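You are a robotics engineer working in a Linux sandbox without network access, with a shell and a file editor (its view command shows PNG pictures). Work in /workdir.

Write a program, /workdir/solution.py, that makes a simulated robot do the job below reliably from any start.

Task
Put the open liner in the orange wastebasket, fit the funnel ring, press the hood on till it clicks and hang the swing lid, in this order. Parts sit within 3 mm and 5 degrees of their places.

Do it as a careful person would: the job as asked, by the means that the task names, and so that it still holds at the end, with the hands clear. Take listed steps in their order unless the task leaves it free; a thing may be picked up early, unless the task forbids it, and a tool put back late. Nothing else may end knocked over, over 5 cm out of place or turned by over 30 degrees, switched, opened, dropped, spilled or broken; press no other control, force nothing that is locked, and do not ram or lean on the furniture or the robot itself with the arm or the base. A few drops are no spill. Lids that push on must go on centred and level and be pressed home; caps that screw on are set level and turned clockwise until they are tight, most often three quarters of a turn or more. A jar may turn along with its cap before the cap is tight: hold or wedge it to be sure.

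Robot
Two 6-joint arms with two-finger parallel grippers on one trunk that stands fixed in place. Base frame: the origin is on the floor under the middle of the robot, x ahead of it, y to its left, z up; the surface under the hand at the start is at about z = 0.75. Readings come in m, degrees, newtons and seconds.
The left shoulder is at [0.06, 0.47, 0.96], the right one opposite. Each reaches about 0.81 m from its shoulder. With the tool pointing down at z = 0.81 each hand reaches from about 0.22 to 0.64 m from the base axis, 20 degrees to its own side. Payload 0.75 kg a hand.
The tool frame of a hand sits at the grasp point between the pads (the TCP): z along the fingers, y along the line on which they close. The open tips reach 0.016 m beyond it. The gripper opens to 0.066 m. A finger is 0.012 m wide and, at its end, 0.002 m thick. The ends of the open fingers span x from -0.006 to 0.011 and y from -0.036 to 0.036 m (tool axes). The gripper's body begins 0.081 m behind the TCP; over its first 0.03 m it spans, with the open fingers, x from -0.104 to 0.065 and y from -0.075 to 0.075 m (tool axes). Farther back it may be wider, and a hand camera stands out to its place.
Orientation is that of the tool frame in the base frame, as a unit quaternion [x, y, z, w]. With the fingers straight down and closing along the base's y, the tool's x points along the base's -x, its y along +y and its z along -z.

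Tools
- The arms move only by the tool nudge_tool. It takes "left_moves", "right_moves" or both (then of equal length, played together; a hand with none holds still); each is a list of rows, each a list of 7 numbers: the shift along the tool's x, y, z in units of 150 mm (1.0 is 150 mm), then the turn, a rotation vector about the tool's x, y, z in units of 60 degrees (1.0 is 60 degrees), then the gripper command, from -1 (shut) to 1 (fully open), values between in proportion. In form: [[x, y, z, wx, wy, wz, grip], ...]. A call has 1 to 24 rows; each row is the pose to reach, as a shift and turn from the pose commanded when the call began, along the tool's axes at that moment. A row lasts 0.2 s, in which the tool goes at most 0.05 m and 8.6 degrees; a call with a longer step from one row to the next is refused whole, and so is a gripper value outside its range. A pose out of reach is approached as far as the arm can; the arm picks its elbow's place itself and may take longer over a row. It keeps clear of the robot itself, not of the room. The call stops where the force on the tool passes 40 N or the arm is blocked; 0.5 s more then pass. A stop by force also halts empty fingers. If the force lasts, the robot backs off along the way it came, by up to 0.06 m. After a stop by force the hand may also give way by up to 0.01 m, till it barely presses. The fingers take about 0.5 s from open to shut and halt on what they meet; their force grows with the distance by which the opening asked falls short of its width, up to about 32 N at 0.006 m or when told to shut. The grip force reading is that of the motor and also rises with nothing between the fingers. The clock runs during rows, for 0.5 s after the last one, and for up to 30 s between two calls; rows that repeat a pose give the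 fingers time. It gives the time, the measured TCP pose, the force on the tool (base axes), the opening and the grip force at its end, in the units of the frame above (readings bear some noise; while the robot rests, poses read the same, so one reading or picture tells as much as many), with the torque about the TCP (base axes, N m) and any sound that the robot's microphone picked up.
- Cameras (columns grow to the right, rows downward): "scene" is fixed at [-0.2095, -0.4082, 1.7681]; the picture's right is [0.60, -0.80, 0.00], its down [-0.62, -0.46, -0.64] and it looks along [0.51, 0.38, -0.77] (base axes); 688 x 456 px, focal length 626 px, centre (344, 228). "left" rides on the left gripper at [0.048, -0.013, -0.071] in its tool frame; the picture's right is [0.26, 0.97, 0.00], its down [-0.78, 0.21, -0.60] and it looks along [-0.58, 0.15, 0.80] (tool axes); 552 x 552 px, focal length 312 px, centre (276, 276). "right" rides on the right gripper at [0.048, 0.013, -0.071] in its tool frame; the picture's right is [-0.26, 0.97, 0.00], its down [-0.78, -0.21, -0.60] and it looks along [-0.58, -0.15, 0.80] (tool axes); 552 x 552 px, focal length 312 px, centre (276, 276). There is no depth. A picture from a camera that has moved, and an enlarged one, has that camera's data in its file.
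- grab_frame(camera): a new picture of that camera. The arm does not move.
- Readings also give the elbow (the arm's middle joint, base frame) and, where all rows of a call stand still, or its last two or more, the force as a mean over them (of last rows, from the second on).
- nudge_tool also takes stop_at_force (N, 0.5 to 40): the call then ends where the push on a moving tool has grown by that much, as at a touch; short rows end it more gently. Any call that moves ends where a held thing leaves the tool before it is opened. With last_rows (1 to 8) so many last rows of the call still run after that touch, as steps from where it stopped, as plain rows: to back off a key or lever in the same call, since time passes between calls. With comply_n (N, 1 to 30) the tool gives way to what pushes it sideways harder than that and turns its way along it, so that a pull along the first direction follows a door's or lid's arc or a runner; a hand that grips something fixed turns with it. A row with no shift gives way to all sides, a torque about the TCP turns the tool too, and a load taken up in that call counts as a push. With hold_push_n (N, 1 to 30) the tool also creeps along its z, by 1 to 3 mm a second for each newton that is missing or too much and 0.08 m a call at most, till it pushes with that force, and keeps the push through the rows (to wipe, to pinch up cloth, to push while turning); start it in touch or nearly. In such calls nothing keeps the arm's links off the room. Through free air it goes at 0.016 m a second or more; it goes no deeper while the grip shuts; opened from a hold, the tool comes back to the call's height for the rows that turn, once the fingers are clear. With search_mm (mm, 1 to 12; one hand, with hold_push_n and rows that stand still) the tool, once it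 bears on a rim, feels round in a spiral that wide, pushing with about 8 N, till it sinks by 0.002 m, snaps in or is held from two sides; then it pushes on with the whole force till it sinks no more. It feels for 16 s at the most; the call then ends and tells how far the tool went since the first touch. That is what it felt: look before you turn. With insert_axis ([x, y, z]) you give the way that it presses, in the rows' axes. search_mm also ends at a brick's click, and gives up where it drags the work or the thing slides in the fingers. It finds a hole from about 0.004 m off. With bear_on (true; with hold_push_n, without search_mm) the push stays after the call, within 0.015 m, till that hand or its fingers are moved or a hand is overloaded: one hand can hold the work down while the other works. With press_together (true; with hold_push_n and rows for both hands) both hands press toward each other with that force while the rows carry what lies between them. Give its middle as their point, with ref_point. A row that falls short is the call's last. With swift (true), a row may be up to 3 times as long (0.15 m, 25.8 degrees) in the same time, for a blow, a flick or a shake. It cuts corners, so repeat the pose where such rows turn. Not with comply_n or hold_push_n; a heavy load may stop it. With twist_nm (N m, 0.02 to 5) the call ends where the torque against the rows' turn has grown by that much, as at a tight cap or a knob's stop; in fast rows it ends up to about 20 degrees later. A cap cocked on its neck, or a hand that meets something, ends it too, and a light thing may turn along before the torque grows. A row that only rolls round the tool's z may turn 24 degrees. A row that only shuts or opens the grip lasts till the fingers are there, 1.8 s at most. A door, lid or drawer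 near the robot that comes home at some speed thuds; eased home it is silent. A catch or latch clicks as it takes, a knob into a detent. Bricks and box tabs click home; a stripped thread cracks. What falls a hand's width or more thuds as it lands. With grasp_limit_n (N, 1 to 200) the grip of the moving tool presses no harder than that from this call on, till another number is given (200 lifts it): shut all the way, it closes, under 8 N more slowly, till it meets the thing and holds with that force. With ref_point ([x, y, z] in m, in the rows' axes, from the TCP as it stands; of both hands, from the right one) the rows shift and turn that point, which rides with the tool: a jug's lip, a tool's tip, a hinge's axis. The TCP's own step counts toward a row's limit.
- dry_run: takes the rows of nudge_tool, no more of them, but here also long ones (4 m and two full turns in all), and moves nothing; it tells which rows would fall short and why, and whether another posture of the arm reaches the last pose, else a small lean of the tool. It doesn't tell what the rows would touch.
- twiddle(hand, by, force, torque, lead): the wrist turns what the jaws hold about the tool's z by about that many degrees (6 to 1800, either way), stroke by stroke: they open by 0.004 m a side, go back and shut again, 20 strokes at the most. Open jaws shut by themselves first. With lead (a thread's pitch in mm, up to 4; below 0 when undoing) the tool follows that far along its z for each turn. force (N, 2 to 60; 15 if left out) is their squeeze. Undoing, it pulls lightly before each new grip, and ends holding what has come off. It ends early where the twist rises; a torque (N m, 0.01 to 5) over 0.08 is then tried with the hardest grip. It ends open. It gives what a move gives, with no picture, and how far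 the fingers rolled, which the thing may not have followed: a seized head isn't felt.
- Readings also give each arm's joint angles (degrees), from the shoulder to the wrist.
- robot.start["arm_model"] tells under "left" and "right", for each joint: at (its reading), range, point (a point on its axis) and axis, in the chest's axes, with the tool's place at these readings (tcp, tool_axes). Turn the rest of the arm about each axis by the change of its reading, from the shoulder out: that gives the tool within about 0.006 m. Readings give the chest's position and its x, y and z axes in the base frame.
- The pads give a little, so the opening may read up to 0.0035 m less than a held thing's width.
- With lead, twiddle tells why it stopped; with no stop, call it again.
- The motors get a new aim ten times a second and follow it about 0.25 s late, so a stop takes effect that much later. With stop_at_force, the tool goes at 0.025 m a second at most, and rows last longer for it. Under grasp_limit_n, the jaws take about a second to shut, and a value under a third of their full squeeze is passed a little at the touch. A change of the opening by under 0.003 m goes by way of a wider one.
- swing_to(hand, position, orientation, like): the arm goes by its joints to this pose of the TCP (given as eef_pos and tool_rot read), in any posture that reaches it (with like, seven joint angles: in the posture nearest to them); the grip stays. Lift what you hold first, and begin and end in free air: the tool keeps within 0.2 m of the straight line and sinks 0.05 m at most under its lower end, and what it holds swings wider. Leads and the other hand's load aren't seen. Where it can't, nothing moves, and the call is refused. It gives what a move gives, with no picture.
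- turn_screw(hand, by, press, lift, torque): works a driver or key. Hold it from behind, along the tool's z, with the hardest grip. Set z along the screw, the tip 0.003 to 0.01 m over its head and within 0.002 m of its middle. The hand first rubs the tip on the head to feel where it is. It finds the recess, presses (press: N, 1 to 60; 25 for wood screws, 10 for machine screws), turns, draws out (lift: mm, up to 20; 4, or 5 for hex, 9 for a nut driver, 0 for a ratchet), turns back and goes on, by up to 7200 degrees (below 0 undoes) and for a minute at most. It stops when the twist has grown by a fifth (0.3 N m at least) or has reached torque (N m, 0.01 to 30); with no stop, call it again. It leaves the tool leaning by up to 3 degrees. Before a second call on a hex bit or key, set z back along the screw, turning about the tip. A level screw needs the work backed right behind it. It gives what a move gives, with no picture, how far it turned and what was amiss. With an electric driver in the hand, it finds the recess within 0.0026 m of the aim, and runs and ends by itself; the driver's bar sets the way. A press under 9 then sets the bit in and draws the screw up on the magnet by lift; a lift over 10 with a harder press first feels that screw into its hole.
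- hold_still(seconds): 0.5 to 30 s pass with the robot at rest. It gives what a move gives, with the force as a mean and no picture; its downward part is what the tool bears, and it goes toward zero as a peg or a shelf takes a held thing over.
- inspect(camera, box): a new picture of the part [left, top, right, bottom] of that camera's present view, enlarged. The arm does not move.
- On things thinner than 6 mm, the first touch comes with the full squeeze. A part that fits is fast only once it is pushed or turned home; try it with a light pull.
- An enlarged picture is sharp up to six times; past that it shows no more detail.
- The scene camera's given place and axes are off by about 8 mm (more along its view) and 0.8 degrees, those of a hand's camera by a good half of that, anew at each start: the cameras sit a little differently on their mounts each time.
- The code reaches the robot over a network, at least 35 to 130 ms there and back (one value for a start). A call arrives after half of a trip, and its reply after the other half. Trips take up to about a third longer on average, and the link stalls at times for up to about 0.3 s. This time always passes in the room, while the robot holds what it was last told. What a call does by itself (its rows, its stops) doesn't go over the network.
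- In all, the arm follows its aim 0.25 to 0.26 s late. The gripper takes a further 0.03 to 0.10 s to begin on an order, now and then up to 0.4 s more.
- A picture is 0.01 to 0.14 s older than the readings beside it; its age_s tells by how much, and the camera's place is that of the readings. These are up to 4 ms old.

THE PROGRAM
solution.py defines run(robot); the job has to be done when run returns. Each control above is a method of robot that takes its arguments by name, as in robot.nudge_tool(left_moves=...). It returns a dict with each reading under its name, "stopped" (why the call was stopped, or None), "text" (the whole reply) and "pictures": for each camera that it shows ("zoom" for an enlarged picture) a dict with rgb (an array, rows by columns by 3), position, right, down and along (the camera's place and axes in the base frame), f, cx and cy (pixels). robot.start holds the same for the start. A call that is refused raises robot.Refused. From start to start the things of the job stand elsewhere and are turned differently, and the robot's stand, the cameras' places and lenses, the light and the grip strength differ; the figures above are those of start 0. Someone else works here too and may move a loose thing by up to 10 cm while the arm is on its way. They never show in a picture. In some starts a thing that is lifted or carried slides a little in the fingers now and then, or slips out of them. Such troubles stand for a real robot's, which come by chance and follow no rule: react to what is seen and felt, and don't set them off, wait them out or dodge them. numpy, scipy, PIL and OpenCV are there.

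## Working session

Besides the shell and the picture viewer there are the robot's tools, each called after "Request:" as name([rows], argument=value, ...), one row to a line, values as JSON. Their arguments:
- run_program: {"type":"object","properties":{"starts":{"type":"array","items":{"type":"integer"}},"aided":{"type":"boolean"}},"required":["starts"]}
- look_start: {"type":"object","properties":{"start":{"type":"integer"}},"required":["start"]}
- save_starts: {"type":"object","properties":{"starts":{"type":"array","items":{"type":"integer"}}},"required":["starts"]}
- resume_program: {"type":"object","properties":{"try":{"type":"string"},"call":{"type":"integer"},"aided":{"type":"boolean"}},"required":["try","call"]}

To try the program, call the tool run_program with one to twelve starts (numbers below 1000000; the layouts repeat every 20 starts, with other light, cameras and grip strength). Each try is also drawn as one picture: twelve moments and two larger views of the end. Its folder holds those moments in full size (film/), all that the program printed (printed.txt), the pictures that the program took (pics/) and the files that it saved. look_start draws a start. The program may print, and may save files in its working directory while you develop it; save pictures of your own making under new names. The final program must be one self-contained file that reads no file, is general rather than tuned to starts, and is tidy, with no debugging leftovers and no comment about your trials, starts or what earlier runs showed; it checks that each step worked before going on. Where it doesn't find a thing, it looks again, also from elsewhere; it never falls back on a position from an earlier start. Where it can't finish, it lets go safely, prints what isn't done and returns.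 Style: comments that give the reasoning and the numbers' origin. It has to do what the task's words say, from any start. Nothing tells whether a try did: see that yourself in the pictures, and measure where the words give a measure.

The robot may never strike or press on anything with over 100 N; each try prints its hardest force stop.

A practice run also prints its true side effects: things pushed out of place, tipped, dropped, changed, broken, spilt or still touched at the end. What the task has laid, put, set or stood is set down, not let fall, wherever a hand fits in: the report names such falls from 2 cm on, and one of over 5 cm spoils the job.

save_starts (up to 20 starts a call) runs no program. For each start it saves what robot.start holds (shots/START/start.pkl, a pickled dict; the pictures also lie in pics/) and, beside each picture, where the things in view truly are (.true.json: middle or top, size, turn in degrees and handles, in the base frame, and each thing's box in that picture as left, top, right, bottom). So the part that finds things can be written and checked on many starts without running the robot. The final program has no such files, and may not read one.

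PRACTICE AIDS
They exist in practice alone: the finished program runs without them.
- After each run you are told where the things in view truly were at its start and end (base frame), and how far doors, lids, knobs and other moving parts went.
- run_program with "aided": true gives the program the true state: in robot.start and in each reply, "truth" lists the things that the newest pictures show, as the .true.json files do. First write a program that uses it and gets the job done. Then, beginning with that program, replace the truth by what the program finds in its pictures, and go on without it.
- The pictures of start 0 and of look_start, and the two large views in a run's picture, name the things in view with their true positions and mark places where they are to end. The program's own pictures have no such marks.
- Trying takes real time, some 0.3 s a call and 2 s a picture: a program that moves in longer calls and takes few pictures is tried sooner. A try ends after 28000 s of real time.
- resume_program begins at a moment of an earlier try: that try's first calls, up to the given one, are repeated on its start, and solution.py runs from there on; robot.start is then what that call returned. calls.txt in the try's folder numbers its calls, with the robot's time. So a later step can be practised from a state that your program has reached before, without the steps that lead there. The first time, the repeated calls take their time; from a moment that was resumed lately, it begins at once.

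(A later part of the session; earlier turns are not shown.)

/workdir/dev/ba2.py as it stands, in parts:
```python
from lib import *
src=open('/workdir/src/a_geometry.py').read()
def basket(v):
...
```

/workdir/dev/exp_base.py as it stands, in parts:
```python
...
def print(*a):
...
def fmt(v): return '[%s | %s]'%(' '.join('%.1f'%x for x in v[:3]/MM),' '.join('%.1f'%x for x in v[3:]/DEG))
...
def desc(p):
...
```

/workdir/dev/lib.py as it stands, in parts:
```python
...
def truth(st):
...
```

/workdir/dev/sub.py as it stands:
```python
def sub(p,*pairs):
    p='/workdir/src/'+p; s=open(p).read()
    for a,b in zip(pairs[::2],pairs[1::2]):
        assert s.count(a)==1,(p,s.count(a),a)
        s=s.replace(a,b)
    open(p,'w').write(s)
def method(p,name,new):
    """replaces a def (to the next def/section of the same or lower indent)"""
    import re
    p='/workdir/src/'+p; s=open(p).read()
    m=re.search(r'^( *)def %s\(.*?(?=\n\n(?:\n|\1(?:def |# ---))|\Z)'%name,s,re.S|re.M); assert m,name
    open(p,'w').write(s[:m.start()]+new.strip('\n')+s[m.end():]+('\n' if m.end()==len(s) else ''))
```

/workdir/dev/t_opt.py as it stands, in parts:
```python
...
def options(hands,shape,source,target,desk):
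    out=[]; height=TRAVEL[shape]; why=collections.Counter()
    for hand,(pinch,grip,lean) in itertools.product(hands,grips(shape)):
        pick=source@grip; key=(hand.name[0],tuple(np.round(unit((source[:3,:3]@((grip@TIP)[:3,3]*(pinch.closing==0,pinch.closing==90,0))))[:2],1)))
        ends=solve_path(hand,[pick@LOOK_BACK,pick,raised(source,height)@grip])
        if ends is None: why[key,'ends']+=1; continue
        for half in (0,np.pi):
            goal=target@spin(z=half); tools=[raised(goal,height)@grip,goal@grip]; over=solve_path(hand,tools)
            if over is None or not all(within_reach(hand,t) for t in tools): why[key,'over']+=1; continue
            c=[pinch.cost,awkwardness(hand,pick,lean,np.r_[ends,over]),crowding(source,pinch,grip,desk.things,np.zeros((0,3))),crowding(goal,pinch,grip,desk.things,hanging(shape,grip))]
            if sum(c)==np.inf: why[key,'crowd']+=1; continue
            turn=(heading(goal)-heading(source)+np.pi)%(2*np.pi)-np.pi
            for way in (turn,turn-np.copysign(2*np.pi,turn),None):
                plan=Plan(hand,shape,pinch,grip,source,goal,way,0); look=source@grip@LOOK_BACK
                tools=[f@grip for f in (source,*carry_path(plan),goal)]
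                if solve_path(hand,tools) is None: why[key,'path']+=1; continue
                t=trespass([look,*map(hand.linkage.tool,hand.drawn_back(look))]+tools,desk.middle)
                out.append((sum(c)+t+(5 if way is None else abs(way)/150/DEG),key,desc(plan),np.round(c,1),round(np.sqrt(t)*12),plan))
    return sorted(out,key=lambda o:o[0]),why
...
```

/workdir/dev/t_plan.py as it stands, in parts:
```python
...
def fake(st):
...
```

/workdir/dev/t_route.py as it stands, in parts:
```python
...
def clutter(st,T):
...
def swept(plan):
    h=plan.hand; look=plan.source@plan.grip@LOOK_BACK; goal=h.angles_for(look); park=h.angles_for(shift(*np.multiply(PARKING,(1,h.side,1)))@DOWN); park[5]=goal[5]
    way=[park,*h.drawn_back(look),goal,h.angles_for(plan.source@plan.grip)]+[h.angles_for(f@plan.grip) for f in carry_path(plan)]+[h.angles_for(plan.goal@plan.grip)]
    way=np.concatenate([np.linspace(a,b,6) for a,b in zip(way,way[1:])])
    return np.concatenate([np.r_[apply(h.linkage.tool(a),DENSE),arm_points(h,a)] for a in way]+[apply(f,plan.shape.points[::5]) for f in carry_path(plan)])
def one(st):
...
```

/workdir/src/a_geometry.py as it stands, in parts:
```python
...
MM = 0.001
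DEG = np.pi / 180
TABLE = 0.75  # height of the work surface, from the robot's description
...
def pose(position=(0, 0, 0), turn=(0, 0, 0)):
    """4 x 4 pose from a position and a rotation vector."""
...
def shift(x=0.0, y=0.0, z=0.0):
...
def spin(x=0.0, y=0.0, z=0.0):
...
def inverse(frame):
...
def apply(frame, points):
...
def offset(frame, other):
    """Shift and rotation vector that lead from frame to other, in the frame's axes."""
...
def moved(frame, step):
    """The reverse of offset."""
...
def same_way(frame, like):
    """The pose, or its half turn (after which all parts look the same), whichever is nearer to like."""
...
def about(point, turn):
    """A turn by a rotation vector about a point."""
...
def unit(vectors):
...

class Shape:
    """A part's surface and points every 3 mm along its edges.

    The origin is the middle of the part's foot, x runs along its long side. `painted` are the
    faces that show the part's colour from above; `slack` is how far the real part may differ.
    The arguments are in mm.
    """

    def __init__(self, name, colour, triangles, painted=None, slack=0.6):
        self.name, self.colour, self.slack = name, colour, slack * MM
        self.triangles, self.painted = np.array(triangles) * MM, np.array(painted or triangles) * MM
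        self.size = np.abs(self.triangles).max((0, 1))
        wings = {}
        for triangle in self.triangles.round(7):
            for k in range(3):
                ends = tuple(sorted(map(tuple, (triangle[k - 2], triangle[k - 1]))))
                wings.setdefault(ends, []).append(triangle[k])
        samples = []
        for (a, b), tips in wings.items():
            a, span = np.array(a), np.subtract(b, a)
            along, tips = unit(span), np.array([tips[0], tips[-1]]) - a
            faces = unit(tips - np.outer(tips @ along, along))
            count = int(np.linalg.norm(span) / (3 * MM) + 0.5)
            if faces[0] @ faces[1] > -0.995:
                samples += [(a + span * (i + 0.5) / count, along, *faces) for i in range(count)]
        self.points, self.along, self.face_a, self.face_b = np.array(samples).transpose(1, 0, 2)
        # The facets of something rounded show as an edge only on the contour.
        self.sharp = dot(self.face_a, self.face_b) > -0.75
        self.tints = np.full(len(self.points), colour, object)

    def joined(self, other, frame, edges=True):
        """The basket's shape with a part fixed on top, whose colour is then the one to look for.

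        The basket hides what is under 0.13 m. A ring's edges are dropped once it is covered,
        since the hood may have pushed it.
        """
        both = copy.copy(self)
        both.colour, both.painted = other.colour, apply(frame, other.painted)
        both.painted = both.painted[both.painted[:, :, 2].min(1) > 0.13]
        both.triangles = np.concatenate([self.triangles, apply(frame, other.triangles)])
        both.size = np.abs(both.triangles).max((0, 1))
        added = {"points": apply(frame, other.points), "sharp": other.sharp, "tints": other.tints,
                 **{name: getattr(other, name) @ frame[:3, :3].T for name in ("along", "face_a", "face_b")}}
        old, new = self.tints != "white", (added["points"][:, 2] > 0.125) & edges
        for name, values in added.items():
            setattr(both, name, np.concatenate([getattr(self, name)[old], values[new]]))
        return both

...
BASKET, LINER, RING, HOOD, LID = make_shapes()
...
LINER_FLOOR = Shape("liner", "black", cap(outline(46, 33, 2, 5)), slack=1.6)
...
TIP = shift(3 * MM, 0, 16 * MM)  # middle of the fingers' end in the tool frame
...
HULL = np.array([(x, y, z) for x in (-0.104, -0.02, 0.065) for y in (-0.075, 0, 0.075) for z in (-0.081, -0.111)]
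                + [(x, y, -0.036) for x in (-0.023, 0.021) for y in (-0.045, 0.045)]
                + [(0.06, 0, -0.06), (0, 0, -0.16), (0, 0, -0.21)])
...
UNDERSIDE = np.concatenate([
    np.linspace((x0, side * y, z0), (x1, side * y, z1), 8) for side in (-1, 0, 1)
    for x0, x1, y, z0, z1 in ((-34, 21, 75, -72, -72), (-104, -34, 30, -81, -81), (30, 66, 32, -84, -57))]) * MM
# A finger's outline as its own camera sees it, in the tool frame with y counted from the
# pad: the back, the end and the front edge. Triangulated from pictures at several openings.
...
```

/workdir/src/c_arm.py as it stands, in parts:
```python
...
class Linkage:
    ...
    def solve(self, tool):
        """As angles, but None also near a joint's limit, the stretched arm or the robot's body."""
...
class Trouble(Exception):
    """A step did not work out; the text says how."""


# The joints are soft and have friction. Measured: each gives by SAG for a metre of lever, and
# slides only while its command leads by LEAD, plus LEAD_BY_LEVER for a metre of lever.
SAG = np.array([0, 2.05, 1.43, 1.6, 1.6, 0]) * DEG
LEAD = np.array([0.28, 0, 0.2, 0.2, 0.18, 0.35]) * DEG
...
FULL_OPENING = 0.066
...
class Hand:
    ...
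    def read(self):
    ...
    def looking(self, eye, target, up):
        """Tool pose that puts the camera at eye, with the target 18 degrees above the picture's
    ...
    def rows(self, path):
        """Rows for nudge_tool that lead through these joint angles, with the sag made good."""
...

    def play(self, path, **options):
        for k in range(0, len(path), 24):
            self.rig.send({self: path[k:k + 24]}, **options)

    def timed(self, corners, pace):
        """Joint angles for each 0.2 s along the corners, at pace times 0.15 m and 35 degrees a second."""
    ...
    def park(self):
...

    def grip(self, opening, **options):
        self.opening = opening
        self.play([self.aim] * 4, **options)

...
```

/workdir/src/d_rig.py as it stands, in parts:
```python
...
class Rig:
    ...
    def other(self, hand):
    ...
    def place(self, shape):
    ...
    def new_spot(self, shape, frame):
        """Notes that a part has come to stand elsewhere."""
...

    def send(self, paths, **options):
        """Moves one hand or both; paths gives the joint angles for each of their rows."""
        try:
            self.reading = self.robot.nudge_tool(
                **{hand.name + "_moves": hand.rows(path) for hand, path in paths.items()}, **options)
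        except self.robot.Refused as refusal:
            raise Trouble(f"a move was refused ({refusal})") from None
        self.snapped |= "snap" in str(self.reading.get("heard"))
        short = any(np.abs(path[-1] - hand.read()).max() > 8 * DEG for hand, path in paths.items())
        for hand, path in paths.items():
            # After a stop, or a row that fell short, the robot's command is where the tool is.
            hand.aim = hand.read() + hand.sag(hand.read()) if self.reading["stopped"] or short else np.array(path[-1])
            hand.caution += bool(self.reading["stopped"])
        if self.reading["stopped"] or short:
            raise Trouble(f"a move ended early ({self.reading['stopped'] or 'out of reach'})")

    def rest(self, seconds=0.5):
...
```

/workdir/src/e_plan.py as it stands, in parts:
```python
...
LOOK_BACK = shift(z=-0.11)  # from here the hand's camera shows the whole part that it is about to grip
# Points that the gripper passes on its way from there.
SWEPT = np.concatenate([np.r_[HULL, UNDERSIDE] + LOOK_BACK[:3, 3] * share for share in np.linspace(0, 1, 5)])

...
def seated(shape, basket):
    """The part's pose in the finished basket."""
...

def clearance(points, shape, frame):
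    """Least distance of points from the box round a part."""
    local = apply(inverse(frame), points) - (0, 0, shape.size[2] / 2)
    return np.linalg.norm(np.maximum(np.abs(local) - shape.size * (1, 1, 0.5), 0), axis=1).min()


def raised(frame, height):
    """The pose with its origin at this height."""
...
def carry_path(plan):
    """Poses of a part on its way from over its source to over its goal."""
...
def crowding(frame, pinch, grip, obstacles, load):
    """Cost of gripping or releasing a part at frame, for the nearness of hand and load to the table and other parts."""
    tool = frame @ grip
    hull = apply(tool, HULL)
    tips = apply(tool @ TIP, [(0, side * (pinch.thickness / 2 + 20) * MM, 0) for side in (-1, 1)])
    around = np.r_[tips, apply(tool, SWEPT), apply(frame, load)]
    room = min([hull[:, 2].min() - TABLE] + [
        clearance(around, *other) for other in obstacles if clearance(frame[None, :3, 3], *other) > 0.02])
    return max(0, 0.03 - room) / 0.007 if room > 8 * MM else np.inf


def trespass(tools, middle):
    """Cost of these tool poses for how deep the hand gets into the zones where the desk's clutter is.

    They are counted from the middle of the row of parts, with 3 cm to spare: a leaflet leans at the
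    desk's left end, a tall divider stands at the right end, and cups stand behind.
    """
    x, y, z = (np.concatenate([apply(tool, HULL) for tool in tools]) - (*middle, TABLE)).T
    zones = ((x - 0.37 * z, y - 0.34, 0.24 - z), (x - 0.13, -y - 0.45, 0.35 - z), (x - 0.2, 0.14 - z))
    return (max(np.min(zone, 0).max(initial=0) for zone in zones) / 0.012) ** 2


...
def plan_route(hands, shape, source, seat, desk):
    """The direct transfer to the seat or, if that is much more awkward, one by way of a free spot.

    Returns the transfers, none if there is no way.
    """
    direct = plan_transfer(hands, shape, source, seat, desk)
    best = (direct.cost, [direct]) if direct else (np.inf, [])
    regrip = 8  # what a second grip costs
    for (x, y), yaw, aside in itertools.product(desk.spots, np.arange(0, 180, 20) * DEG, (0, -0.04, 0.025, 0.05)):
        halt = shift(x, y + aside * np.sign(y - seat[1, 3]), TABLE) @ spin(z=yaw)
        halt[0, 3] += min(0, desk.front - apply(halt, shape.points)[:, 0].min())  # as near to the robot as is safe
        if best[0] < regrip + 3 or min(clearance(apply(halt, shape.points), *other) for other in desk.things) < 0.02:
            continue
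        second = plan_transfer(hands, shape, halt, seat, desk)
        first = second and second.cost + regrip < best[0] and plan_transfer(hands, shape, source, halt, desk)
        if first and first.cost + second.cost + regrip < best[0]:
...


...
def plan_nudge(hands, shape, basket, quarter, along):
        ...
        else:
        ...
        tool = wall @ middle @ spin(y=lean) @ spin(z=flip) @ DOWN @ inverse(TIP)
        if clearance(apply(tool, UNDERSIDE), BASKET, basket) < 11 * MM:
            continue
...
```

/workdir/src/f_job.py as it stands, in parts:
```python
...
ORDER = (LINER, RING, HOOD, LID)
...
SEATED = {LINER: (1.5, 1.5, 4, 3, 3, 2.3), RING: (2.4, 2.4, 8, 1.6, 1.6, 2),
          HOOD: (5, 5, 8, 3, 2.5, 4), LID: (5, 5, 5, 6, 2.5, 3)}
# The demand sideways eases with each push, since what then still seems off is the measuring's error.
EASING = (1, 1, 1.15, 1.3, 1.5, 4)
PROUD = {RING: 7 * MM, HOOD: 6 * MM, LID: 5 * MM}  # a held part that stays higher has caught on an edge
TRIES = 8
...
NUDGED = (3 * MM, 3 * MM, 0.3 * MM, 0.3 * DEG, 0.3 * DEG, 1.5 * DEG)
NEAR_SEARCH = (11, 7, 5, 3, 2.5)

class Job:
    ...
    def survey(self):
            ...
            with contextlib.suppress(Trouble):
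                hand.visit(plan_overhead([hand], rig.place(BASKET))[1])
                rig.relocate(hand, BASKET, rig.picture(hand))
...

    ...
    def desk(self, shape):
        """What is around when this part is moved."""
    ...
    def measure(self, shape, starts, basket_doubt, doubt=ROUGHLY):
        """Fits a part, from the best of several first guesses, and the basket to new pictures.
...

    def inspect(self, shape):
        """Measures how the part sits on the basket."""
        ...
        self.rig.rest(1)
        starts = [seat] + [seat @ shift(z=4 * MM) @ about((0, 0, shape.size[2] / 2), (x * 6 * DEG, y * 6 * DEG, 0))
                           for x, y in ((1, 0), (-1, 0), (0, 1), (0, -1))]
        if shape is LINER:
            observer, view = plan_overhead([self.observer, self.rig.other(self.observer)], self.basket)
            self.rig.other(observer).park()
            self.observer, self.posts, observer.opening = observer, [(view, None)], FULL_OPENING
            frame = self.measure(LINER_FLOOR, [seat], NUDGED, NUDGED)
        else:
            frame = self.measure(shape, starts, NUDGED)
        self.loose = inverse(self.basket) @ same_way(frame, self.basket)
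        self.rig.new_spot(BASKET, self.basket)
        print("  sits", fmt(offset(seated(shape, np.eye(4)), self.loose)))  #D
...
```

```bash
cd /workdir; cp -r src src_old8; cd dev; cat > ed.py <<'E'
from sub import *
sub('a_geometry.py',
'''class Shape:
    """A part's surface''','''COMPASS = unit(np.array([way for way in itertools.product(range(-2, 3), repeat=3) if any(way)]))


class Shape:
    """A part's surface''',
'''        self.size = np.abs(self.triangles).max((0, 1))
''','''        self.take_size()
''',
'''    def joined(self, other''','''    def take_size(self):
        self.size = np.abs(self.triangles).max((0, 1))
        self.extent = (self.triangles @ COMPASS.T).max((0, 1))

    def clearance(self, frame, points):
        """Least distance of points from the part's convex hull, when it is at this pose."""
        return (apply(inverse(frame), points) @ COMPASS.T - self.extent).max(1).min()

    def joined(self, other''',
'''        both.size = np.abs(both.triangles).max((0, 1))
''','''        both.take_size()
''',
'''# A finger's outline''','''# The hand as it really is, for tight places: the hull's corners are empty, and the wrist is 8 cm thick.
BULK = np.concatenate([UNDERSIDE, UNDERSIDE[::2] - (0, 0, 0.04), HULL[HULL[:, 2] > -0.04], [
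    (0.04 * np.cos(a), 0.04 * np.sin(a), z) for a in np.arange(8) * np.pi / 4 for z in (-0.16, -0.22)]])
# A finger's outline''')
sub('e_plan.py',
'''np.r_[HULL, UNDERSIDE] + LOOK_BACK''','''BULK + LOOK_BACK''',
'''def clearance(points, shape, frame):
    """Least distance of points from the box round a part."""
    local = apply(inverse(frame), points) - (0, 0, shape.size[2] / 2)
    return np.linalg.norm(np.maximum(np.abs(local) - shape.size * (1, 1, 0.5), 0), axis=1).min()


''','',
'''    hull = apply(tool, HULL)
    tips = apply(tool @ TIP''','''    tips = apply(tool @ TIP''',
'''    room = min([hull[:, 2].min() - TABLE] + [
        clearance(around, *other) for other in obstacles if clearance(frame[None, :3, 3], *other) > 0.02])
''','''    room = min([apply(tool, BULK)[:, 2].min() - TABLE] + [
        other.clearance(place, around) for other, place in obstacles if 0.05 < np.hypot(*(place - frame)[:2, 3]) < 0.4])
''',
'''np.concatenate([apply(tool, HULL) for tool in tools])''','''np.concatenate([apply(tool, BULK) for tool in tools])''',
'''/ 0.012) ** 2''','''/ 0.015) ** 3''',
'''        if best[0] < regrip + 3 or min(clearance(apply(halt, shape.points), *other) for other in desk.things) < 0.02:
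''','''        rim = apply(halt, shape.points)
        if best[0] < regrip + 3 or min(other.clearance(place, rim) for other, place in desk.things) < 0.02:
''',
'''clearance(apply(tool, UNDERSIDE), BASKET, basket)''','''BASKET.clearance(basket, apply(tool, UNDERSIDE))''')
sub('c_arm.py',
'''    """A step did not work out; the text says how."""
''','''    """A step did not work out; the text says how."""


class Collision(Trouble):
    """An arm has run into something."""
''',
'''    def play(self, path, **options):
        for k in range(0, len(path), 24):
            self.rig.send({self: path[k:k + 24]}, **options)
''','''    def play(self, path, back_off=True):
        """Goes through these joint angles, a row each; after a collision it goes back the way it came."""
        way = np.array([self.aim, *path])
        try:
            for k in range(0, len(path), 24):
                self.rig.send({self: path[k:k + 24]})
        except Collision:
            if back_off:
                passed = max(1, np.abs(way - self.read()).max(1).argmin())
                self.play(self.timed([self.aim, *way[:passed][::-1]], 0.5), False)
            raise
''',
'''    def grip(self, opening, **options):''','''    def grip(self, opening):''',
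'''[self.aim] * 4, **options)''','''[self.aim] * 4)''')
sub('d_rig.py',
'''    def send(self, paths, **options):''','''    def send(self, paths):''',
'''        try:
            self.reading = self.robot.nudge_tool(
                **{hand.name + "_moves": hand.rows(path) for hand, path in paths.items()}, **options)
''','''        rows = {hand.name + "_moves": hand.rows(path) for hand, path in paths.items()}
        try:
            self.reading = self.robot.nudge_tool(**rows)
''',
'''        short = any(np.abs(path[-1] - hand.read()).max() > 8 * DEG for hand, path in paths.items())
''','''        stop = self.reading["stopped"] or ""
        short = any(np.abs(path[-1] - hand.read()).max() > 8 * DEG for hand, path in paths.items())
''',
'''if self.reading["stopped"] or short else np.array(path[-1])
            hand.caution += bool(self.reading["stopped"])
        if self.reading["stopped"] or short:
            raise Trouble(f"a move ended early ({self.reading['stopped'] or 'out of reach'})")
''','''if stop or short else np.array(path[-1])
            hand.caution += bool(stop)
        if stop or short:
            kind = Collision if "blocked" in stop or "force" in stop else Trouble
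            raise kind(f"a move ended early ({stop or 'out of reach'})")
''')
sub('f_job.py',
'HOOD: (5, 5, 8, 3, 2.5, 4)','HOOD: (7, 7, 8, 3, 2.5, 4)',
'HOOD: 6 * MM, LID: 5 * MM}  # a held part that stays higher has caught on an edge','HOOD: 8.5 * MM, LID: 5 * MM}  # a held part that stays higher has caught on an edge',
'''        starts = [seat] + [seat @ shift(z=4 * MM) @ about((0, 0, shape.size[2] / 2), (x * 6 * DEG, y * 6 * DEG, 0))
                           for x, y in ((1, 0), (-1, 0), (0, 1), (0, -1))]
        if shape is LINER:
            observer, view = plan_overhead([self.observer, self.rig.other(self.observer)], self.basket)
            self.rig.other(observer).park()
            self.observer, self.posts, observer.opening = observer, [(view, None)], FULL_OPENING
            frame = self.measure(LINER_FLOOR, [seat], NUDGED, NUDGED)
        else:
            frame = self.measure(shape, starts, NUDGED)
        self.loose = inverse(self.basket) @ same_way(frame, self.basket)
''','''        if shape is LINER:  # one camera errs by up to 1.5 mm, so both are asked
            first, second = (self.liner_from_above(hand) for hand in (self.observer, self.rig.other(self.observer)))
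            self.loose = moved(first, offset(first, second) / 2)
        else:
            starts = [seat] + [seat @ shift(z=4 * MM) @ about((0, 0, shape.size[2] / 2), (x * 6 * DEG, y * 6 * DEG, 0))
                               for x, y in ((1, 0), (-1, 0), (0, 1), (0, -1))]
            frame = self.measure(shape, starts, NUDGED)
            self.loose = inverse(self.basket) @ same_way(frame, self.basket)
''',
'''    def inspect(self, shape):''','''    def liner_from_above(self, hand):
        """The liner's pose in the basket's frame, as this hand sees it."""
        self.rig.other(hand).park()
        self.observer, self.posts, hand.opening = hand, [(plan_overhead(hand, self.basket), None)], FULL_OPENING
        frame = self.measure(LINER_FLOOR, [seated(LINER, self.basket)], NUDGED, ON_FLOOR)
        print("  above", hand.name, fmt(offset(seated(LINER, self.basket), frame)))  #D
        return inverse(self.basket) @ same_way(frame, self.basket)

    def inspect(self, shape):''',
'''NEAR_SEARCH = (''','''ON_FLOOR = (8 * MM, 8 * MM, 0.3 * MM, 0.3 * DEG, 0.3 * DEG, 3 * DEG)
NEAR_SEARCH = (''',
'plan_overhead([hand], rig.place(BASKET))[1]','plan_overhead(hand, rig.place(BASKET))')
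method('e_plan.py','plan_overhead','''
def plan_overhead(hand, basket):
    """The tool pose with which the hand's camera looks into the basket most steeply."""
    target = apply(basket, (0, 0, 0.14))
    homeward = np.arctan2(*(hand.linkage.base[:3, 3] - target)[1::-1])
    for elevation, distance, up in itertools.product(range(85, 40, -5), (0.28, 0.22), (1, -1)):
        eye = (shift(*target) @ spin(z=homeward) @ spin(y=-elevation * DEG) @ shift(x=distance))[:3, 3]
        tool = hand.looking(eye, target, (0, 0, up))
        if hand.linkage.solve(tool) is not None:
            return tool
    raise Trouble(f"the {hand.name} camera cannot look into the basket")
''')
E
python3 ed.py; grep -n "clearance(" ../src/*.py; grep -h "stopped" ../runs/*/printed.txt ../runs/*/diag.txt 2>/dev/null | sed -E 's/.*stopped in row [0-9]+ \([a-z ]+\): //; s/[0-9]+/N/g' | sort | uniq -c | sort -rn | head -20; sed -i 's/^DENSE=.*/DENSE=BULK/; s/np.r_\[apply(h.linkage.tool(a),DENSE),arm_points(h,a)\]/np.r_[apply(h.linkage.tool(a),DENSE),arm_points(h,a)[-6:]]/' t_route.py; time python3 t_route.py
```

```text
../src/a_geometry.py:177:    def clearance(self, frame, points):
../src/e_plan.py:157:        other.clearance(place, around) for other, place in obstacles if 0.05 < np.hypot(*(place - frame)[:2, 3]) < 0.4])
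../src/e_plan.py:225:        if best[0] < regrip + 3 or min(other.clearance(place, rim) for other, place in desk.things) < 0.02:
../src/e_plan.py:322:        if BASKET.clearance(basket, apply(tool, UNDERSIDE)) < 11 * MM:
     16 the arm was blocked (hand on something outside); the commanded pose is now the measured one).
      8 the arm was blocked (hand on something outside); the commanded pose is now the measured one
      5 the held thing left the tool; the commanded pose is now the measured one
      4 the held thing left the tool; the commanded pose is now the measured one).
      4 the force on the tool passed its limit at N N (the readings are from after the stop); the commanded pose is now the measured one).
      2 the force on the tool passed its limit at N N (the readings are from after the stop); the commanded pose is now the measured one
      2 the arm was blocked; the commanded pose is now the measured one).
      2 the arm was blocked (forearm on something outside); the commanded pose is now the measured one).
      2 TROUBLE the right arm stopped (out of reach)
      1 the arm was blocked; the commanded pose is now the measured one
      1 the arm was blocked (forearm on something outside); the commanded pose is now the measured one
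      1 <run_path>.Trouble: the right arm was stopped: fell short
      1 <run_path>.Trouble: the right arm stopped (out of reach)
      1 /workdir/runs/N_startN ['stopped', 'text', 'time_s', 'left_eef_pos', 'left_tool_rot', 'left_contact_force', 'left_moment', 'left_gripper_width', 'left_grasp_force', 'left_joint angles', 'left_elbow', 'right_eef_pos', 'right_tool_rot', 'right_contact_force', 'right_moment', 'right_gripper_width', 'right_grasp_force', 'right_joint angles', 'right_elbow', 'chest position', 'chest axes', 'truth', 'pictures', 'arm_model'] ['Refused', '__class__', '__delattr__', '__dict__', '__dir__', '__doc__', '__eq__', '__firstlineno__', '__format__', '__ge__', '__getattr__', '__getattribute__', '__getstate__', '__gt__', '__hash__', '__init__', '__init_subclass__', '__le__', '__lt__', '__module__', '__ne__', '__new__', '__reduce__', '__reduce_ex__', '__repr__', '__setattr__', '__sizeof__', '__static_attributes__', '__str__', '__subclasshook__', '__weakref__', '_answer', '_n', 'start']
      1   lost the right arm was stopped: fell short
      1     raise Trouble(f"the {self.name} arm was stopped: {stopped}")
      1     raise Trouble(f"the {self.name} arm stopped ({self.rig.reading['stopped'] or 'out of reach'})")
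 0  1s
 1 ring r 62,0/35 l24 t -55 c12 5s
 2  lid l 0,0/0 l16 t 108 c1 + l 0,0/0 l40 t -10 c3 26s
 3 iner l -22,46/0 l48 t 999 c28 |  lid l 0,0/0 l16 t -75 c1 + r 0,0/0 l48 t -41 c10 22s
 4 iner l 60,-19/0 l32 t -95 c19 |  lid l 0,0/0 l 0 t   6 c0 + l 0,0/0 l40 t  78 c7 26s
 5 iner l -28,46/0 l40 t  39 c22 3s
 6 iner l 28,46/0 l40 t  18 c17 | hood r 61,0/0 l 0 t   4 c0 + r 61,0/0 l48 t  31 c7 12s
 7 iner l 33,46/0 l32 t  -1 c13 | ring r 0,52/30 l24 t -46 c11 | hood r 61,0/0 l 0 t  72 c0 !div14 40s
 8  1s
 9  1s
10  1s
11  1s
12 iner l 46,46/0 l 0 t   7 c0 + r -43,46/0 l 8 t -89 c5 8s
13  lid l 0,0/0 l40 t   9 c8 !leaf2 1s
14  1s
15 iner l -46,46/0 l 0 t  87 c1 + r 60,27/0 l16 t -14 c8 |  lid l 0,0/0 l16 t -24 c1 + r 0,0/0 l16 t -74 c8 25s
16 ring r 65,-20/30 l 0 t  70 c16 20s
17 iner l 60,-23/0 l24 t -73 c12 | hood r 61,0/0 l 0 t  69 c0 + l 61,0/0 l40 t  20 c6 !div8 8s
18 iner l -28,46/0 l40 t 999 c22 |  lid l 0,0/0 l48 t 999 c13 13s
19  1s
real	1m54.983s
user	3m36.417s
sys	0m1.300s
```

```bash
cd /workdir/dev; cat > ed.py <<'E'
from sub import *
sub('e_plan.py','''zones = ((x - 0.37 * z, y - 0.34, 0.24 - z), (x - 0.13, -y - 0.45, 0.35 - z), (x - 0.2, 0.14 - z))''',
'''zones = ((x + 0.025 - 0.37 * z, y - 0.32, 0.26 - z), (x - 0.11, -y - 0.44, 0.36 - z), (x - 0.19, 0.15 - z))''',
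'with 3 cm to spare: a leaflet','with 5 cm to spare: a leaflet')
E
python3 ed.py; time python3 t_route.py
```

```text
 0  1s
 1 ring r 65,0/30 l16 t -55 c14 6s
 2  lid l 0,0/0 l24 t   8 c2 + l 0,0/0 l32 t  90 c5 26s
 3 iner l -22,46/0 l48 t  66 c32 |  lid l 0,0/0 l 8 t -55 c2 + r 0,0/0 l48 t -61 c9 21s
 4 iner l 60,-19/0 l32 t -95 c19 | ring r 62,0/35 l16 t 999 c15 |  lid l 0,0/0 l 8 t   6 c2 + l 0,0/0 l40 t  78 c7 43s
 5 iner l -28,46/0 l40 t  39 c22 3s
 6 iner l 28,46/0 l40 t  18 c17 | hood r 61,0/0 l 0 t   4 c0 + r 61,0/0 l48 t  31 c7 13s
 7 iner l 33,46/0 l32 t  -1 c13 | ring r 0,52/30 l24 t -46 c12 | hood r 61,0/0 l 0 t  72 c0 !div14 47s
 8  1s
 9  1s
10  1s
11 ring r 65,0/30 l 0 t  99 c12 11s
12 iner l 46,46/0 l 0 t   7 c0 + r -43,46/0 l 8 t -89 c5 9s
13  lid l 0,0/0 l 8 t  38 c1 + r 0,0/0 l32 t -29 c6 23s
14  1s
15 iner l -46,46/0 l 0 t  87 c1 + r 60,27/0 l16 t -14 c8 |  lid l 0,0/0 l16 t -24 c1 + r 0,0/0 l16 t -74 c8 27s
16 ring r 65,-20/30 l 0 t  70 c16 20s
17 iner l 60,-23/0 l24 t -73 c12 | hood r 61,0/0 l 0 t  69 c0 + l 61,0/0 l40 t  20 c6 !div8 8s
18 iner l -28,46/0 l40 t  72 c23 |  lid l 0,0/0 l48 t 999 c13 13s
19  lid l 0,0/0 l 0 t -30 c0 + l 0,0/0 l32 t  -4 c2 10s
real	2m27.340s
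user	4m47.970s
sys	0m1.424s
```

```bash
cd /workdir/dev; python3 - <<'E'
from t_route import *
for st in (7,17):
    rig=fake(st); T=truth(st); k=2; sh=HOOD
    job=Job.__new__(Job); job.rig=rig; job.stack=BASKET; [rig.new_spot(*e) for e in T.items()]; job.fitted={o:None for o in ORDER[:k]}
    C={k:cKDTree(v) for k,v in clutter(st,T).items()}
    r=plan_route(rig.hands,sh,T[sh],seated(sh,T[BASKET]),job.desk(sh))
    for p in r:
        P=swept(p); d,i=C['div'].query(P); j=d.argmin(); print(st,desc(p),j,len(P),P[j],C['div'].data[i[j]],job.desk(sh).middle,T[sh][:2,3])
        print([int(C['div'].query(apply(f,sh.points))[0].min()/MM) for f in [p.source]+carry_path(p)])
E
```

```text
7 r 61,0/0 l 0 t  72 c0 13687 17555 [ 0.58614027 -0.64354468  0.9535    ] [ 0.6   -0.645  0.95 ] [ 0.4376 -0.1432] [ 0.489 -0.608]
[13, 13, 51, 97, 143, 185, 223, 253, 284, 319, 357, 398, 443, 491]
17 r 61,0/0 l 0 t  69 c0 13711 17555 [ 0.59257719 -0.49200287  0.9505    ] [ 0.6   -0.495  0.95 ] [ 0.4504 -0.0008] [ 0.502 -0.442]
[8, 8, 33, 61, 90, 118, 143, 165, 181, 198, 218, 242, 269, 300]
17 l 61,0/0 l40 t  20 c6 13687 17555 [ 0.47992656 -0.219625    0.9535    ] [ 0.6   -0.495  0.95 ] [ 0.4504 -0.0008] [ 0.502 -0.442]
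[300, 300, 313, 326, 341, 357, 373, 390, 408, 425, 441, 455, 467, 477]
```

```bash
cd /workdir; for f in runs/0{38,39,40,41}*/diag.txt; do n=${f#*start}; n=${n%/*}; echo "$((n%20)) $n $(grep '^== ' $f | grep -v nudge | sed -E "s/^== (funnel |swing )?//; s/\] [0-9.]+$/]/" | tr '\n' ' ')"; done | sort -n | cut -c1-250
```

```text
0 160 liner ['l 46,46/0 l 0 t  -4 c2'] ring ['r 0,50/35 l 0 t 999 c10'] hood ['r 61,0/0 l16 t 177 c2'] lid ['l 0,0/0 l16 t -80 c5'] 
1 161 liner ['l 60,33/0 l 0 t  31 c3'] ring ['r 62,0/35 l24 t -54 c11'] hood ['r 61,0/0 l24 t 133 c2'] lid ['l 0,0/0 l16 t  39 c1'] lid ['l 0,0/0 l16 t  39 c1'] 
2 162 liner ['l 37,46/0 l24 t  -3 c10'] ring ['r 0,47/40 l 8 t  30 c4'] hood ['r 61,0/0 l16 t  25 c1'] lid ['l 0,0/0 l16 t 108 c1', 'l 0,0/0 l40 t  -8 c4'] 
3 143 liner ['l -35,46/0 l32 t  87 c19', 'r 60,25/0 l24 t -22 c14'] liner ['r 39,46/0 l24 t -47 c11'] liner ['r 39,46/0 l24 t -47 c11'] liner ['r 42,46/0 l16 t -59 c8'] ring ['r 62,0/35 l 8 t -19 c5'] hood ['r 61,0/0 l16 t  31 c1'] lid ['l 0,0/0 l16 
3 163 liner ['l 37,46/0 l24 t  67 c12', 'r 60,23/0 l24 t  -2 c15'] liner ['r 43,46/0 l 8 t  31 c4'] liner ['r 43,46/0 l 8 t  32 c6'] liner ['r 43,46/0 l 8 t  32 c9'] liner ['r 43,46/0 l 8 t  32 c11'] liner ['r 43,46/0 l 8 t  32 c14'] liner ['r 43,46/
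3 183 liner ['l -22,46/0 l48 t  65 c31'] ring ['r 62,0/35 l 8 t -18 c5'] hood ['r 61,0/0 l 8 t  35 c0'] lid [] lid [] lid [] lid [] lid [] lid [] lid [] lid [] 
3 203 liner ['l -22,46/0 l48 t  65 c32'] ring ['r 62,0/35 l 8 t -19 c5'] hood ['r 61,0/0 l 8 t  31 c0'] hood ['r 61,0/0 l 8 t  29 c0'] lid ['l 0,0/0 l56 t 999 c22'] 
3 223 liner ['l -22,46/0 l48 t  65 c32'] ring ['r 62,0/35 l 8 t -19 c5'] ring ['r 62,20/35 l 8 t -21 c8'] hood ['r 61,0/0 l 8 t  32 c0'] lid ['l 0,0/0 l16 t -75 c3', 'r 0,0/0 l48 t -42 c9'] 
4 144 liner ['r -35,46/0 l32 t -95 c19'] ring ['r 62,0/35 l 8 t 999 c12'] hood ['r 61,0/0 l 8 t  18 c0'] lid ['l 0,0/0 l 0 t -95 c1', 'l 0,0/0 l40 t  -1 c6'] 
4 164 liner ['l 60,-19/0 l32 t -95 c19'] ring ['r 62,0/35 l 8 t 999 c13'] hood ['r 61,0/0 l 0 t  18 c0'] hood ['r 61,0/0 l 8 t  16 c0'] lid ['l 0,0/0 l 0 t   5 c0', 'l 0,0/0 l40 t  80 c7'] 
5 165 liner ['l 28,46/0 l40 t 999 c22'] ring ['r 60,20/40 l16 t  13 c34'] ring ['r 62,0/35 l 0 t 999 c69', 'r 60,0/40 l16 t  -8 c8'] hood ['r 61,0/0 l16 t  51 c1'] lid ['l 0,0/0 l40 t  34 c9'] 
6 166 liner ['l 28,46/0 l40 t  18 c18'] ring ['r 0,47/40 l 8 t  13 c5'] hood ['r 61,0/0 l 0 t   5 c0', 'r 61,0/0 l48 t  31 c7'] hood ['r 61,0/0 l 0 t  11 c0', 'r 61,0/0 l48 t  31 c7'] lid ['l 0,0/0 l48 t  16 c8'] 
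7 147 liner ['l 35,46/0 l32 t  -2 c13'] ring ['r 0,50/35 l 0 t 103 c6', 'r 60,0/40 l 8 t  32 c2'] hood ['r 61,0/0 l 0 t  73 c0'] lid ['l 0,0/0 l40 t   4 c6'] 
7 167 liner ['l 33,46/0 l32 t  -1 c13'] ring ['r 20,52/30 l 0 t 122 c13', 'r 60,0/40 l 0 t  13 c2'] hood ['r 61,0/0 l 0 t  73 c0'] lid ['l 0,0/0 l40 t   4 c7'] 
8 168 liner ['l 43,46/0 l 8 t -26 c4'] ring ['r 60,0/40 l16 t  46 c4'] hood ['r 61,0/0 l24 t  37 c7'] lid ['l 0,0/0 l16 t-112 c4'] 
9 149 liner ['l -48,46/0 l 0 t-107 c2'] ring ['r 0,47/40 l 0 t  77 c4'] hood ['r 61,0/0 l24 t -22 c1'] lid ['l 0,0/0 l24 t-121 c2'] 
9 169 liner ['l -46,46/0 l 0 t-107 c3'] ring ['r 0,47/40 l 0 t  78 c4'] hood ['r 61,0/0 l24 t -19 c1'] lid ['l 0,0/0 l24 t-117 c2'] 
10 170 liner ['l 60,-33/0 l 0 t  57 c3'] ring ['r 60,20/40 l 8 t -10 c8'] hood ['r 61,0/0 l16 t -18 c1'] lid ['l 0,0/0 l16 t-129 c1'] 
11 171 liner ['l 46,46/0 l 0 t  11 c1'] ring ['r 65,0/30 l 0 t 100 c12'] hood ['r 61,0/0 l24 t 193 c2'] hood ['r 61,0/0 l24 t 193 c2'] lid ['l 0,0/0 l16 t  10 c1'] 
12 152 liner ['l 60,-25/0 l24 t -82 c14'] ring ['r 20,52/30 l 8 t -11 c16'] hood ['r 61,0/0 l 0 t  46 c0'] lid ['l 0,0/0 l32 t-148 c9'] 
12 172 liner ['l 60,-23/0 l24 t -82 c14'] ring ['r 20,52/30 l 8 t -12 c16'] hood ['r 61,0/0 l 0 t  45 c0'] lid ['l 0,0/0 l32 t-148 c9'] 
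13 173 liner ['r -40,46/0 l16 t -82 c9'] ring ['r 0,47/40 l 8 t 999 c7'] hood ['r 61,0/0 l 0 t  32 c0'] lid ['l 0,0/0 l40 t   9 c11'] 
14 154 liner ['l 60,-25/0 l24 t -82 c13'] ring ['r 0,52/30 l 8 t 122 c11'] ring ['r 0,47/40 l 0 t  -8 c4', 'r 0,47/40 l 8 t -49 c3'] ring ['r 0,47/40 l 0 t  -9 c4', 'r 0,47/40 l 8 t -48 c4'] ring ['r 0,47/40 l 0 t -11 c4', 'r 0,47/40 l 8 t -49 c4'] r
14 174 liner ['l 60,-23/0 l24 t -81 c12'] ring ['r 0,52/30 l 0 t 123 c12'] hood ['r 61,0/0 l16 t 100 c6'] lid ['l 0,0/0 l48 t -83 c8'] lid ['l 0,0/0 l24 t 999 c10'] 
15 155 liner ['l -46,46/0 l 0 t  86 c1', 'r 60,27/0 l16 t -14 c8'] ring ['r 65,20/30 l 8 t -13 c14'] hood ['r 61,0/0 l 0 t -69 c0'] lid ['l 0,0/0 l56 t -98 c17'] 
15 175 liner ['l -46,46/0 l 0 t  87 c1', 'r 60,27/0 l16 t -14 c8'] ring ['r 62,0/35 l 8 t -13 c6'] hood ['r 61,0/0 l 0 t -66 c0'] lid ['l 0,0/0 l 0 t -64 c0', 'r 0,0/0 l32 t -30 c9'] 
16 156 liner ['l 46,46/0 l 0 t -38 c0'] ring ['r 65,0/30 l 0 t  71 c11'] hood ['r 61,0/0 l 0 t  51 c0'] lid ['l 0,0/0 l 8 t  57 c1'] 
17 177 liner ['l 60,-27/0 l16 t 107 c9'] ring ['l 0,47/40 l16 t -54 c8'] ring ['r 0,52/30 l24 t 128 c14'] hood ['r 61,0/0 l 0 t  69 c0', 'r 61,0/0 l48 t  19 c11'] lid ['l 0,0/0 l24 t  19 c5'] 
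18 158 liner ['l -28,46/0 l40 t  72 c23'] ring ['r 0,47/40 l 0 t  97 c3'] ring ['r 0,47/40 l 8 t  99 c5'] hood ['r 61,0/0 l24 t -19 c1'] lid ['l 0,0/0 l48 t 999 c12'] 
19 159 liner ['l 40,46/0 l16 t -18 c7'] ring ['r 62,-20/35 l 8 t -64 c8'] hood ['r 61,0/0 l 0 t 135 c1'] lid ['l 0,0/0 l32 t-215 c8'] 
```

```bash
cd /workdir/dev; sed -i 's/round(np.sqrt(t)\*12)/round(t**(1\/3)*15)/; s/tuple(np.round(unit((source\[:3,:3\]@((grip@TIP)\[:3,3\]\*(pinch.closing==0,pinch.closing==90,0))))\[:2\],1))/str(np.round(unit((source[:3,:3]@((grip@TIP)[:3,3]*(pinch.closing==0,pinch.closing==90,0))))[:2],1))/; s/o\[:25\]/o[:8]/' t_opt.py; for a in "1 1" "11 1" "16 1" "7 1" "4 1"; do python3 t_opt.py $a | grep -v "^((('l"; done
```

```text
[0.3932 0.0112]
14.0 ('r', '[ 1. -0.]') r 65,0/30 l16 t -55 c0 [9.6 3.4 0.  0. ] 13 {'div': 148, 'leaf': 341, 'cup': 187}
14.6 ('r', '[-0. -1.]') r 20,52/30 l 8 t -55 c0 [11.6  0.1  2.5  0. ] 0 {'div': 161, 'leaf': 341, 'cup': 205}
15.8 ('r', '[ 1. -0.]') r 65,-20/30 l16 t -55 c0 [12.1  2.7  0.   0. ] 13 {'div': 134, 'leaf': 341, 'cup': 205}
16.3 ('r', '[ 1. -0.]') r 65,0/30 l24 t -55 c0 [9.6 3.5 0.5 0. ] 20 {'div': 128, 'leaf': 341, 'cup': 204}
18.1 ('r', '[ 1. -0.]') r 62,0/35 l24 t -55 c0 [2.8 4.8 1.5 0. ] 31 {'div': 125, 'leaf': 341, 'cup': 201}
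18.6 ('r', '[ 1. -0.]') r 65,0/30 l16 t 999 c0 [9.6 3.4 0.  0. ] 13 {'div': 148, 'leaf': 341, 'cup': 187}
18.7 ('r', '[ 1. -0.]') r 62,0/35 l32 t -55 c0 [2.8 5.2 2.1 0. ] 30 {'div': 95, 'leaf': 341, 'cup': 205}
18.9 ('r', '[ 1. -0.]') r 65,0/30 l32 t -55 c0 [9.6 5.1 1.2 0. ] 21 {'div': 97, 'leaf': 341, 'cup': 205}
((('r', '[ 1. -0.]'), 'crowd'), 21)
((('r', '[ 1. -0.]'), 'ends'), 181)
((('r', '[ 1. -0.]'), 'over'), 141)
((('r', '[ 1. -0.]'), 'path'), 16)
((('r', '[-0. -1.]'), 'crowd'), 57)
((('r', '[-0. -1.]'), 'ends'), 207)
((('r', '[-0. -1.]'), 'over'), 68)
((('r', '[-0. -1.]'), 'path'), 1)
((('r', '[-1.  0.]'), 'ends'), 245)
((('r', '[-1.  0.]'), 'over'), 50)
((('r', '[0. 1.]'), 'crowd'), 46)
((('r', '[0. 1.]'), 'ends'), 220)
((('r', '[0. 1.]'), 'over'), 54)
[0.418  0.0488]
11.6 ('r', '[-1.  -0.1]') r 65,0/30 l 0 t  99 c0 [9.6 0.4 1.  0. ] 0 {'div': 257, 'leaf': 286, 'cup': 220}
13.7 ('r', '[-1.  -0.1]') r 65,20/30 l 8 t  99 c0 [12.1  0.1  0.8  0. ] 0 {'div': 257, 'leaf': 286, 'cup': 220}
13.8 ('r', '[-1.  -0.1]') r 65,20/30 l 0 t  99 c0 [12.1  1.   0.   0. ] 0 {'div': 257, 'leaf': 286, 'cup': 220}
15.8 ('r', '[-1.  -0.1]') r 65,-20/30 l 8 t  99 c0 [12.1  1.5  1.6  0. ] 0 {'div': 255, 'leaf': 286, 'cup': 220}
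15.9 ('r', '[-1.  -0.1]') r 65,0/30 l 0 t 999 c0 [9.6 0.4 1.  0. ] 0 {'div': 257, 'leaf': 286, 'cup': 201}
17.6 ('r', '[ 0.1 -1. ]') r -20,52/30 l 8 t -81 c0 [11.6  0.1  2.2  0. ] 22 {'div': 88, 'leaf': 291, 'cup': 227}
18.1 ('r', '[-1.  -0.1]') r 65,20/30 l 8 t 999 c0 [12.1  0.1  0.8  0. ] 0 {'div': 257, 'leaf': 286, 'cup': 207}
18.1 ('r', '[-1.  -0.1]') r 65,20/30 l 0 t 999 c0 [12.1  1.   0.   0. ] 0 {'div': 257, 'leaf': 286, 'cup': 198}
((('r', '[ 0.1 -1. ]'), 'crowd'), 25)
((('r', '[ 0.1 -1. ]'), 'ends'), 219)
((('r', '[ 0.1 -1. ]'), 'over'), 72)
((('r', '[ 0.1 -1. ]'), 'path'), 5)
((('r', '[-0.1  1. ]'), 'crowd'), 44)
((('r', '[-0.1  1. ]'), 'ends'), 189)
((('r', '[-0.1  1. ]'), 'over'), 118)
((('r', '[-1.  -0.1]'), 'crowd'), 14)
((('r', '[-1.  -0.1]'), 'ends'), 201)
((('r', '[-1.  -0.1]'), 'over'), 120)
((('r', '[-1.  -0.1]'), 'path'), 4)
((('r', '[1.  0.1]'), 'ends'), 270)
[ 0.3362 -0.0084]
15.8 ('r', '[-1.   0.2]') r 65,-20/30 l 0 t  70 c0 [12.1  0.3  2.9  0. ] 0 {'div': 188, 'leaf': 294, 'cup': 214}
20.3 ('r', '[-1.   0.2]') r 65,-20/30 l 0 t 999 c0 [12.1  0.3  2.9  0. ] 0 {'div': 188, 'leaf': 294, 'cup': 209}
25.0 ('r', '[ 1.  -0.2]') r 62,-20/35 l16 t 999 c0 [5.3 0.5 2.1 0. ] 34 {'div': 34, 'leaf': 294, 'cup': 199}
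27.4 ('r', '[ 1.  -0.2]') r 62,0/35 l16 t 999 c0 [2.8 0.5 1.2 0. ] 39 {'div': 46, 'leaf': 294, 'cup': 194}
28.4 ('r', '[ 1.  -0.2]') r 65,-20/30 l16 t 999 c0 [12.1  0.5  1.9  0. ] 31 {'div': 36, 'leaf': 294, 'cup': 200}
30.0 ('r', '[ 1.  -0.2]') r 65,0/30 l16 t 999 c0 [9.6 0.5 1.2 0. ] 36 {'div': 55, 'leaf': 294, 'cup': 195}
30.1 ('r', '[ 1.  -0.2]') r 65,0/30 l32 t-110 c0 [9.6 5.1 2.7 0. ] 34 {'div': 16, 'leaf': 294, 'cup': 211}
30.2 ('r', '[ 1.  -0.2]') r 62,-20/35 l24 t-110 c0 [5.3 3.1 2.7 0. ] 40 {'div': 29, 'leaf': 294, 'cup': 211}
((('r', '[ 1.  -0.2]'), 'crowd'), 51)
((('r', '[ 1.  -0.2]'), 'ends'), 141)
((('r', '[ 1.  -0.2]'), 'over'), 150)
((('r', '[ 1.  -0.2]'), 'path'), 81)
((('r', '[-0.2 -1. ]'), 'crowd'), 39)
((('r', '[-0.2 -1. ]'), 'ends'), 204)
((('r', '[-0.2 -1. ]'), 'over'), 93)
((('r', '[-1.   0.2]'), 'crowd'), 14)
((('r', '[-1.   0.2]'), 'ends'), 255)
((('r', '[-1.   0.2]'), 'over'), 15)
((('r', '[-1.   0.2]'), 'path'), 1)
((('r', '[0.2 1. ]'), 'crowd'), 67)
((('r', '[0.2 1. ]'), 'ends'), 191)
((('r', '[0.2 1. ]'), 'over'), 91)
[ 0.4376 -0.1432]
11.5 ('r', '[-0.7 -0.7]') r 0,52/30 l24 t -46 c0 [9.1 1.2 0.9 0. ] 5 {'div': 69, 'leaf': 305, 'cup': 240}
14.0 ('r', '[-0.7 -0.7]') r 20,52/30 l24 t -46 c0 [11.6  1.2  0.9  0. ] 0 {'div': 89, 'leaf': 305, 'cup': 240}
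16.2 ('r', '[-0.7 -0.7]') r 0,52/30 l24 t 999 c0 [9.1 1.2 0.9 0. ] 5 {'div': 69, 'leaf': 305, 'cup': 205}
18.7 ('r', '[-0.7 -0.7]') r 20,52/30 l24 t 999 c0 [11.6  1.2  0.9  0. ] 0 {'div': 89, 'leaf': 305, 'cup': 207}
20.6 ('r', '[ 0.7 -0.7]') r 65,0/30 l16 t 999 c0 [9.6 1.9 0.2 0. ] 24 {'div': 47, 'leaf': 305, 'cup': 163}
25.3 ('r', '[ 0.7 -0.7]') r 65,20/30 l24 t 999 c0 [12.1  1.7  0.9  0. ] 27 {'div': 37, 'leaf': 305, 'cup': 164}
25.3 ('r', '[ 0.7 -0.7]') r 65,-20/30 l16 t 999 c0 [12.1  1.   0.5  0. ] 28 {'div': 33, 'leaf': 305, 'cup': 172}
31.8 ('r', '[ 0.7 -0.7]') r 65,0/30 l24 t -46 c0 [9.6 3.  0.5 0. ] 40 {'div': 28, 'leaf': 305, 'cup': 240}
((('r', '[ 0.7 -0.7]'), 'crowd'), 17)
((('r', '[ 0.7 -0.7]'), 'ends'), 167)
((('r', '[ 0.7 -0.7]'), 'over'), 175)
((('r', '[ 0.7 -0.7]'), 'path'), 17)
((('r', '[-0.7  0.7]'), 'crowd'), 3)
((('r', '[-0.7  0.7]'), 'ends'), 210)
((('r', '[-0.7  0.7]'), 'over'), 117)
((('r', '[-0.7 -0.7]'), 'crowd'), 15)
((('r', '[-0.7 -0.7]'), 'ends'), 199)
((('r', '[-0.7 -0.7]'), 'over'), 125)
((('r', '[-0.7 -0.7]'), 'path'), 2)
((('r', '[0.7 0.7]'), 'crowd'), 7)
((('r', '[0.7 0.7]'), 'ends'), 249)
((('r', '[0.7 0.7]'), 'over'), 35)
[ 0.3786 -0.056 ]
15.1 ('r', '[ 1. -0.]') r 62,0/35 l16 t 999 c0 [2.8 0.8 1.1 0. ] 26 {'div': 157, 'leaf': 296, 'cup': 177}
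15.3 ('r', '[ 1. -0.]') r 65,0/30 l 8 t 999 c0 [9.6 0.6 0.  0. ] 8 {'div': 184, 'leaf': 311, 'cup': 176}
16.4 ('r', '[ 1. -0.]') r 65,0/30 l16 t 999 c0 [9.6 0.5 0.2 0. ] 15 {'div': 162, 'leaf': 295, 'cup': 177}
16.5 ('r', '[ 1. -0.]') r 62,-20/35 l 8 t 999 c0 [5.3 1.6 0.6 0. ] 24 {'div': 166, 'leaf': 297, 'cup': 177}
17.4 ('r', '[ 1. -0.]') r 65,-20/30 l 8 t 999 c0 [12.1  0.1  0.   0. ] 8 {'div': 171, 'leaf': 295, 'cup': 177}
18.4 ('r', '[ 1. -0.]') r 62,20/35 l16 t 999 c0 [5.3 1.2 1.1 0. ] 27 {'div': 170, 'leaf': 313, 'cup': 177}
18.6 ('r', '[ 1. -0.]') r 62,20/35 l24 t 999 c0 [5.3 1.2 1.8 0. ] 26 {'div': 154, 'leaf': 298, 'cup': 177}
18.6 ('r', '[ 1. -0.]') r 65,20/30 l 8 t 999 c0 [12.1  1.1  0.3  0. ] 8 {'div': 197, 'leaf': 323, 'cup': 165}
((('r', '[ 1. -0.]'), 'crowd'), 36)
((('r', '[ 1. -0.]'), 'ends'), 149)
((('r', '[ 1. -0.]'), 'over'), 186)
((('r', '[ 1. -0.]'), 'path'), 48)
((('r', '[-0. -1.]'), 'crowd'), 51)
((('r', '[-0. -1.]'), 'ends'), 202)
((('r', '[-0. -1.]'), 'over'), 85)
((('r', '[-1.  0.]'), 'ends'), 270)
((('r', '[0. 1.]'), 'crowd'), 50)
((('r', '[0. 1.]'), 'ends'), 194)
((('r', '[0. 1.]'), 'over'), 102)
```

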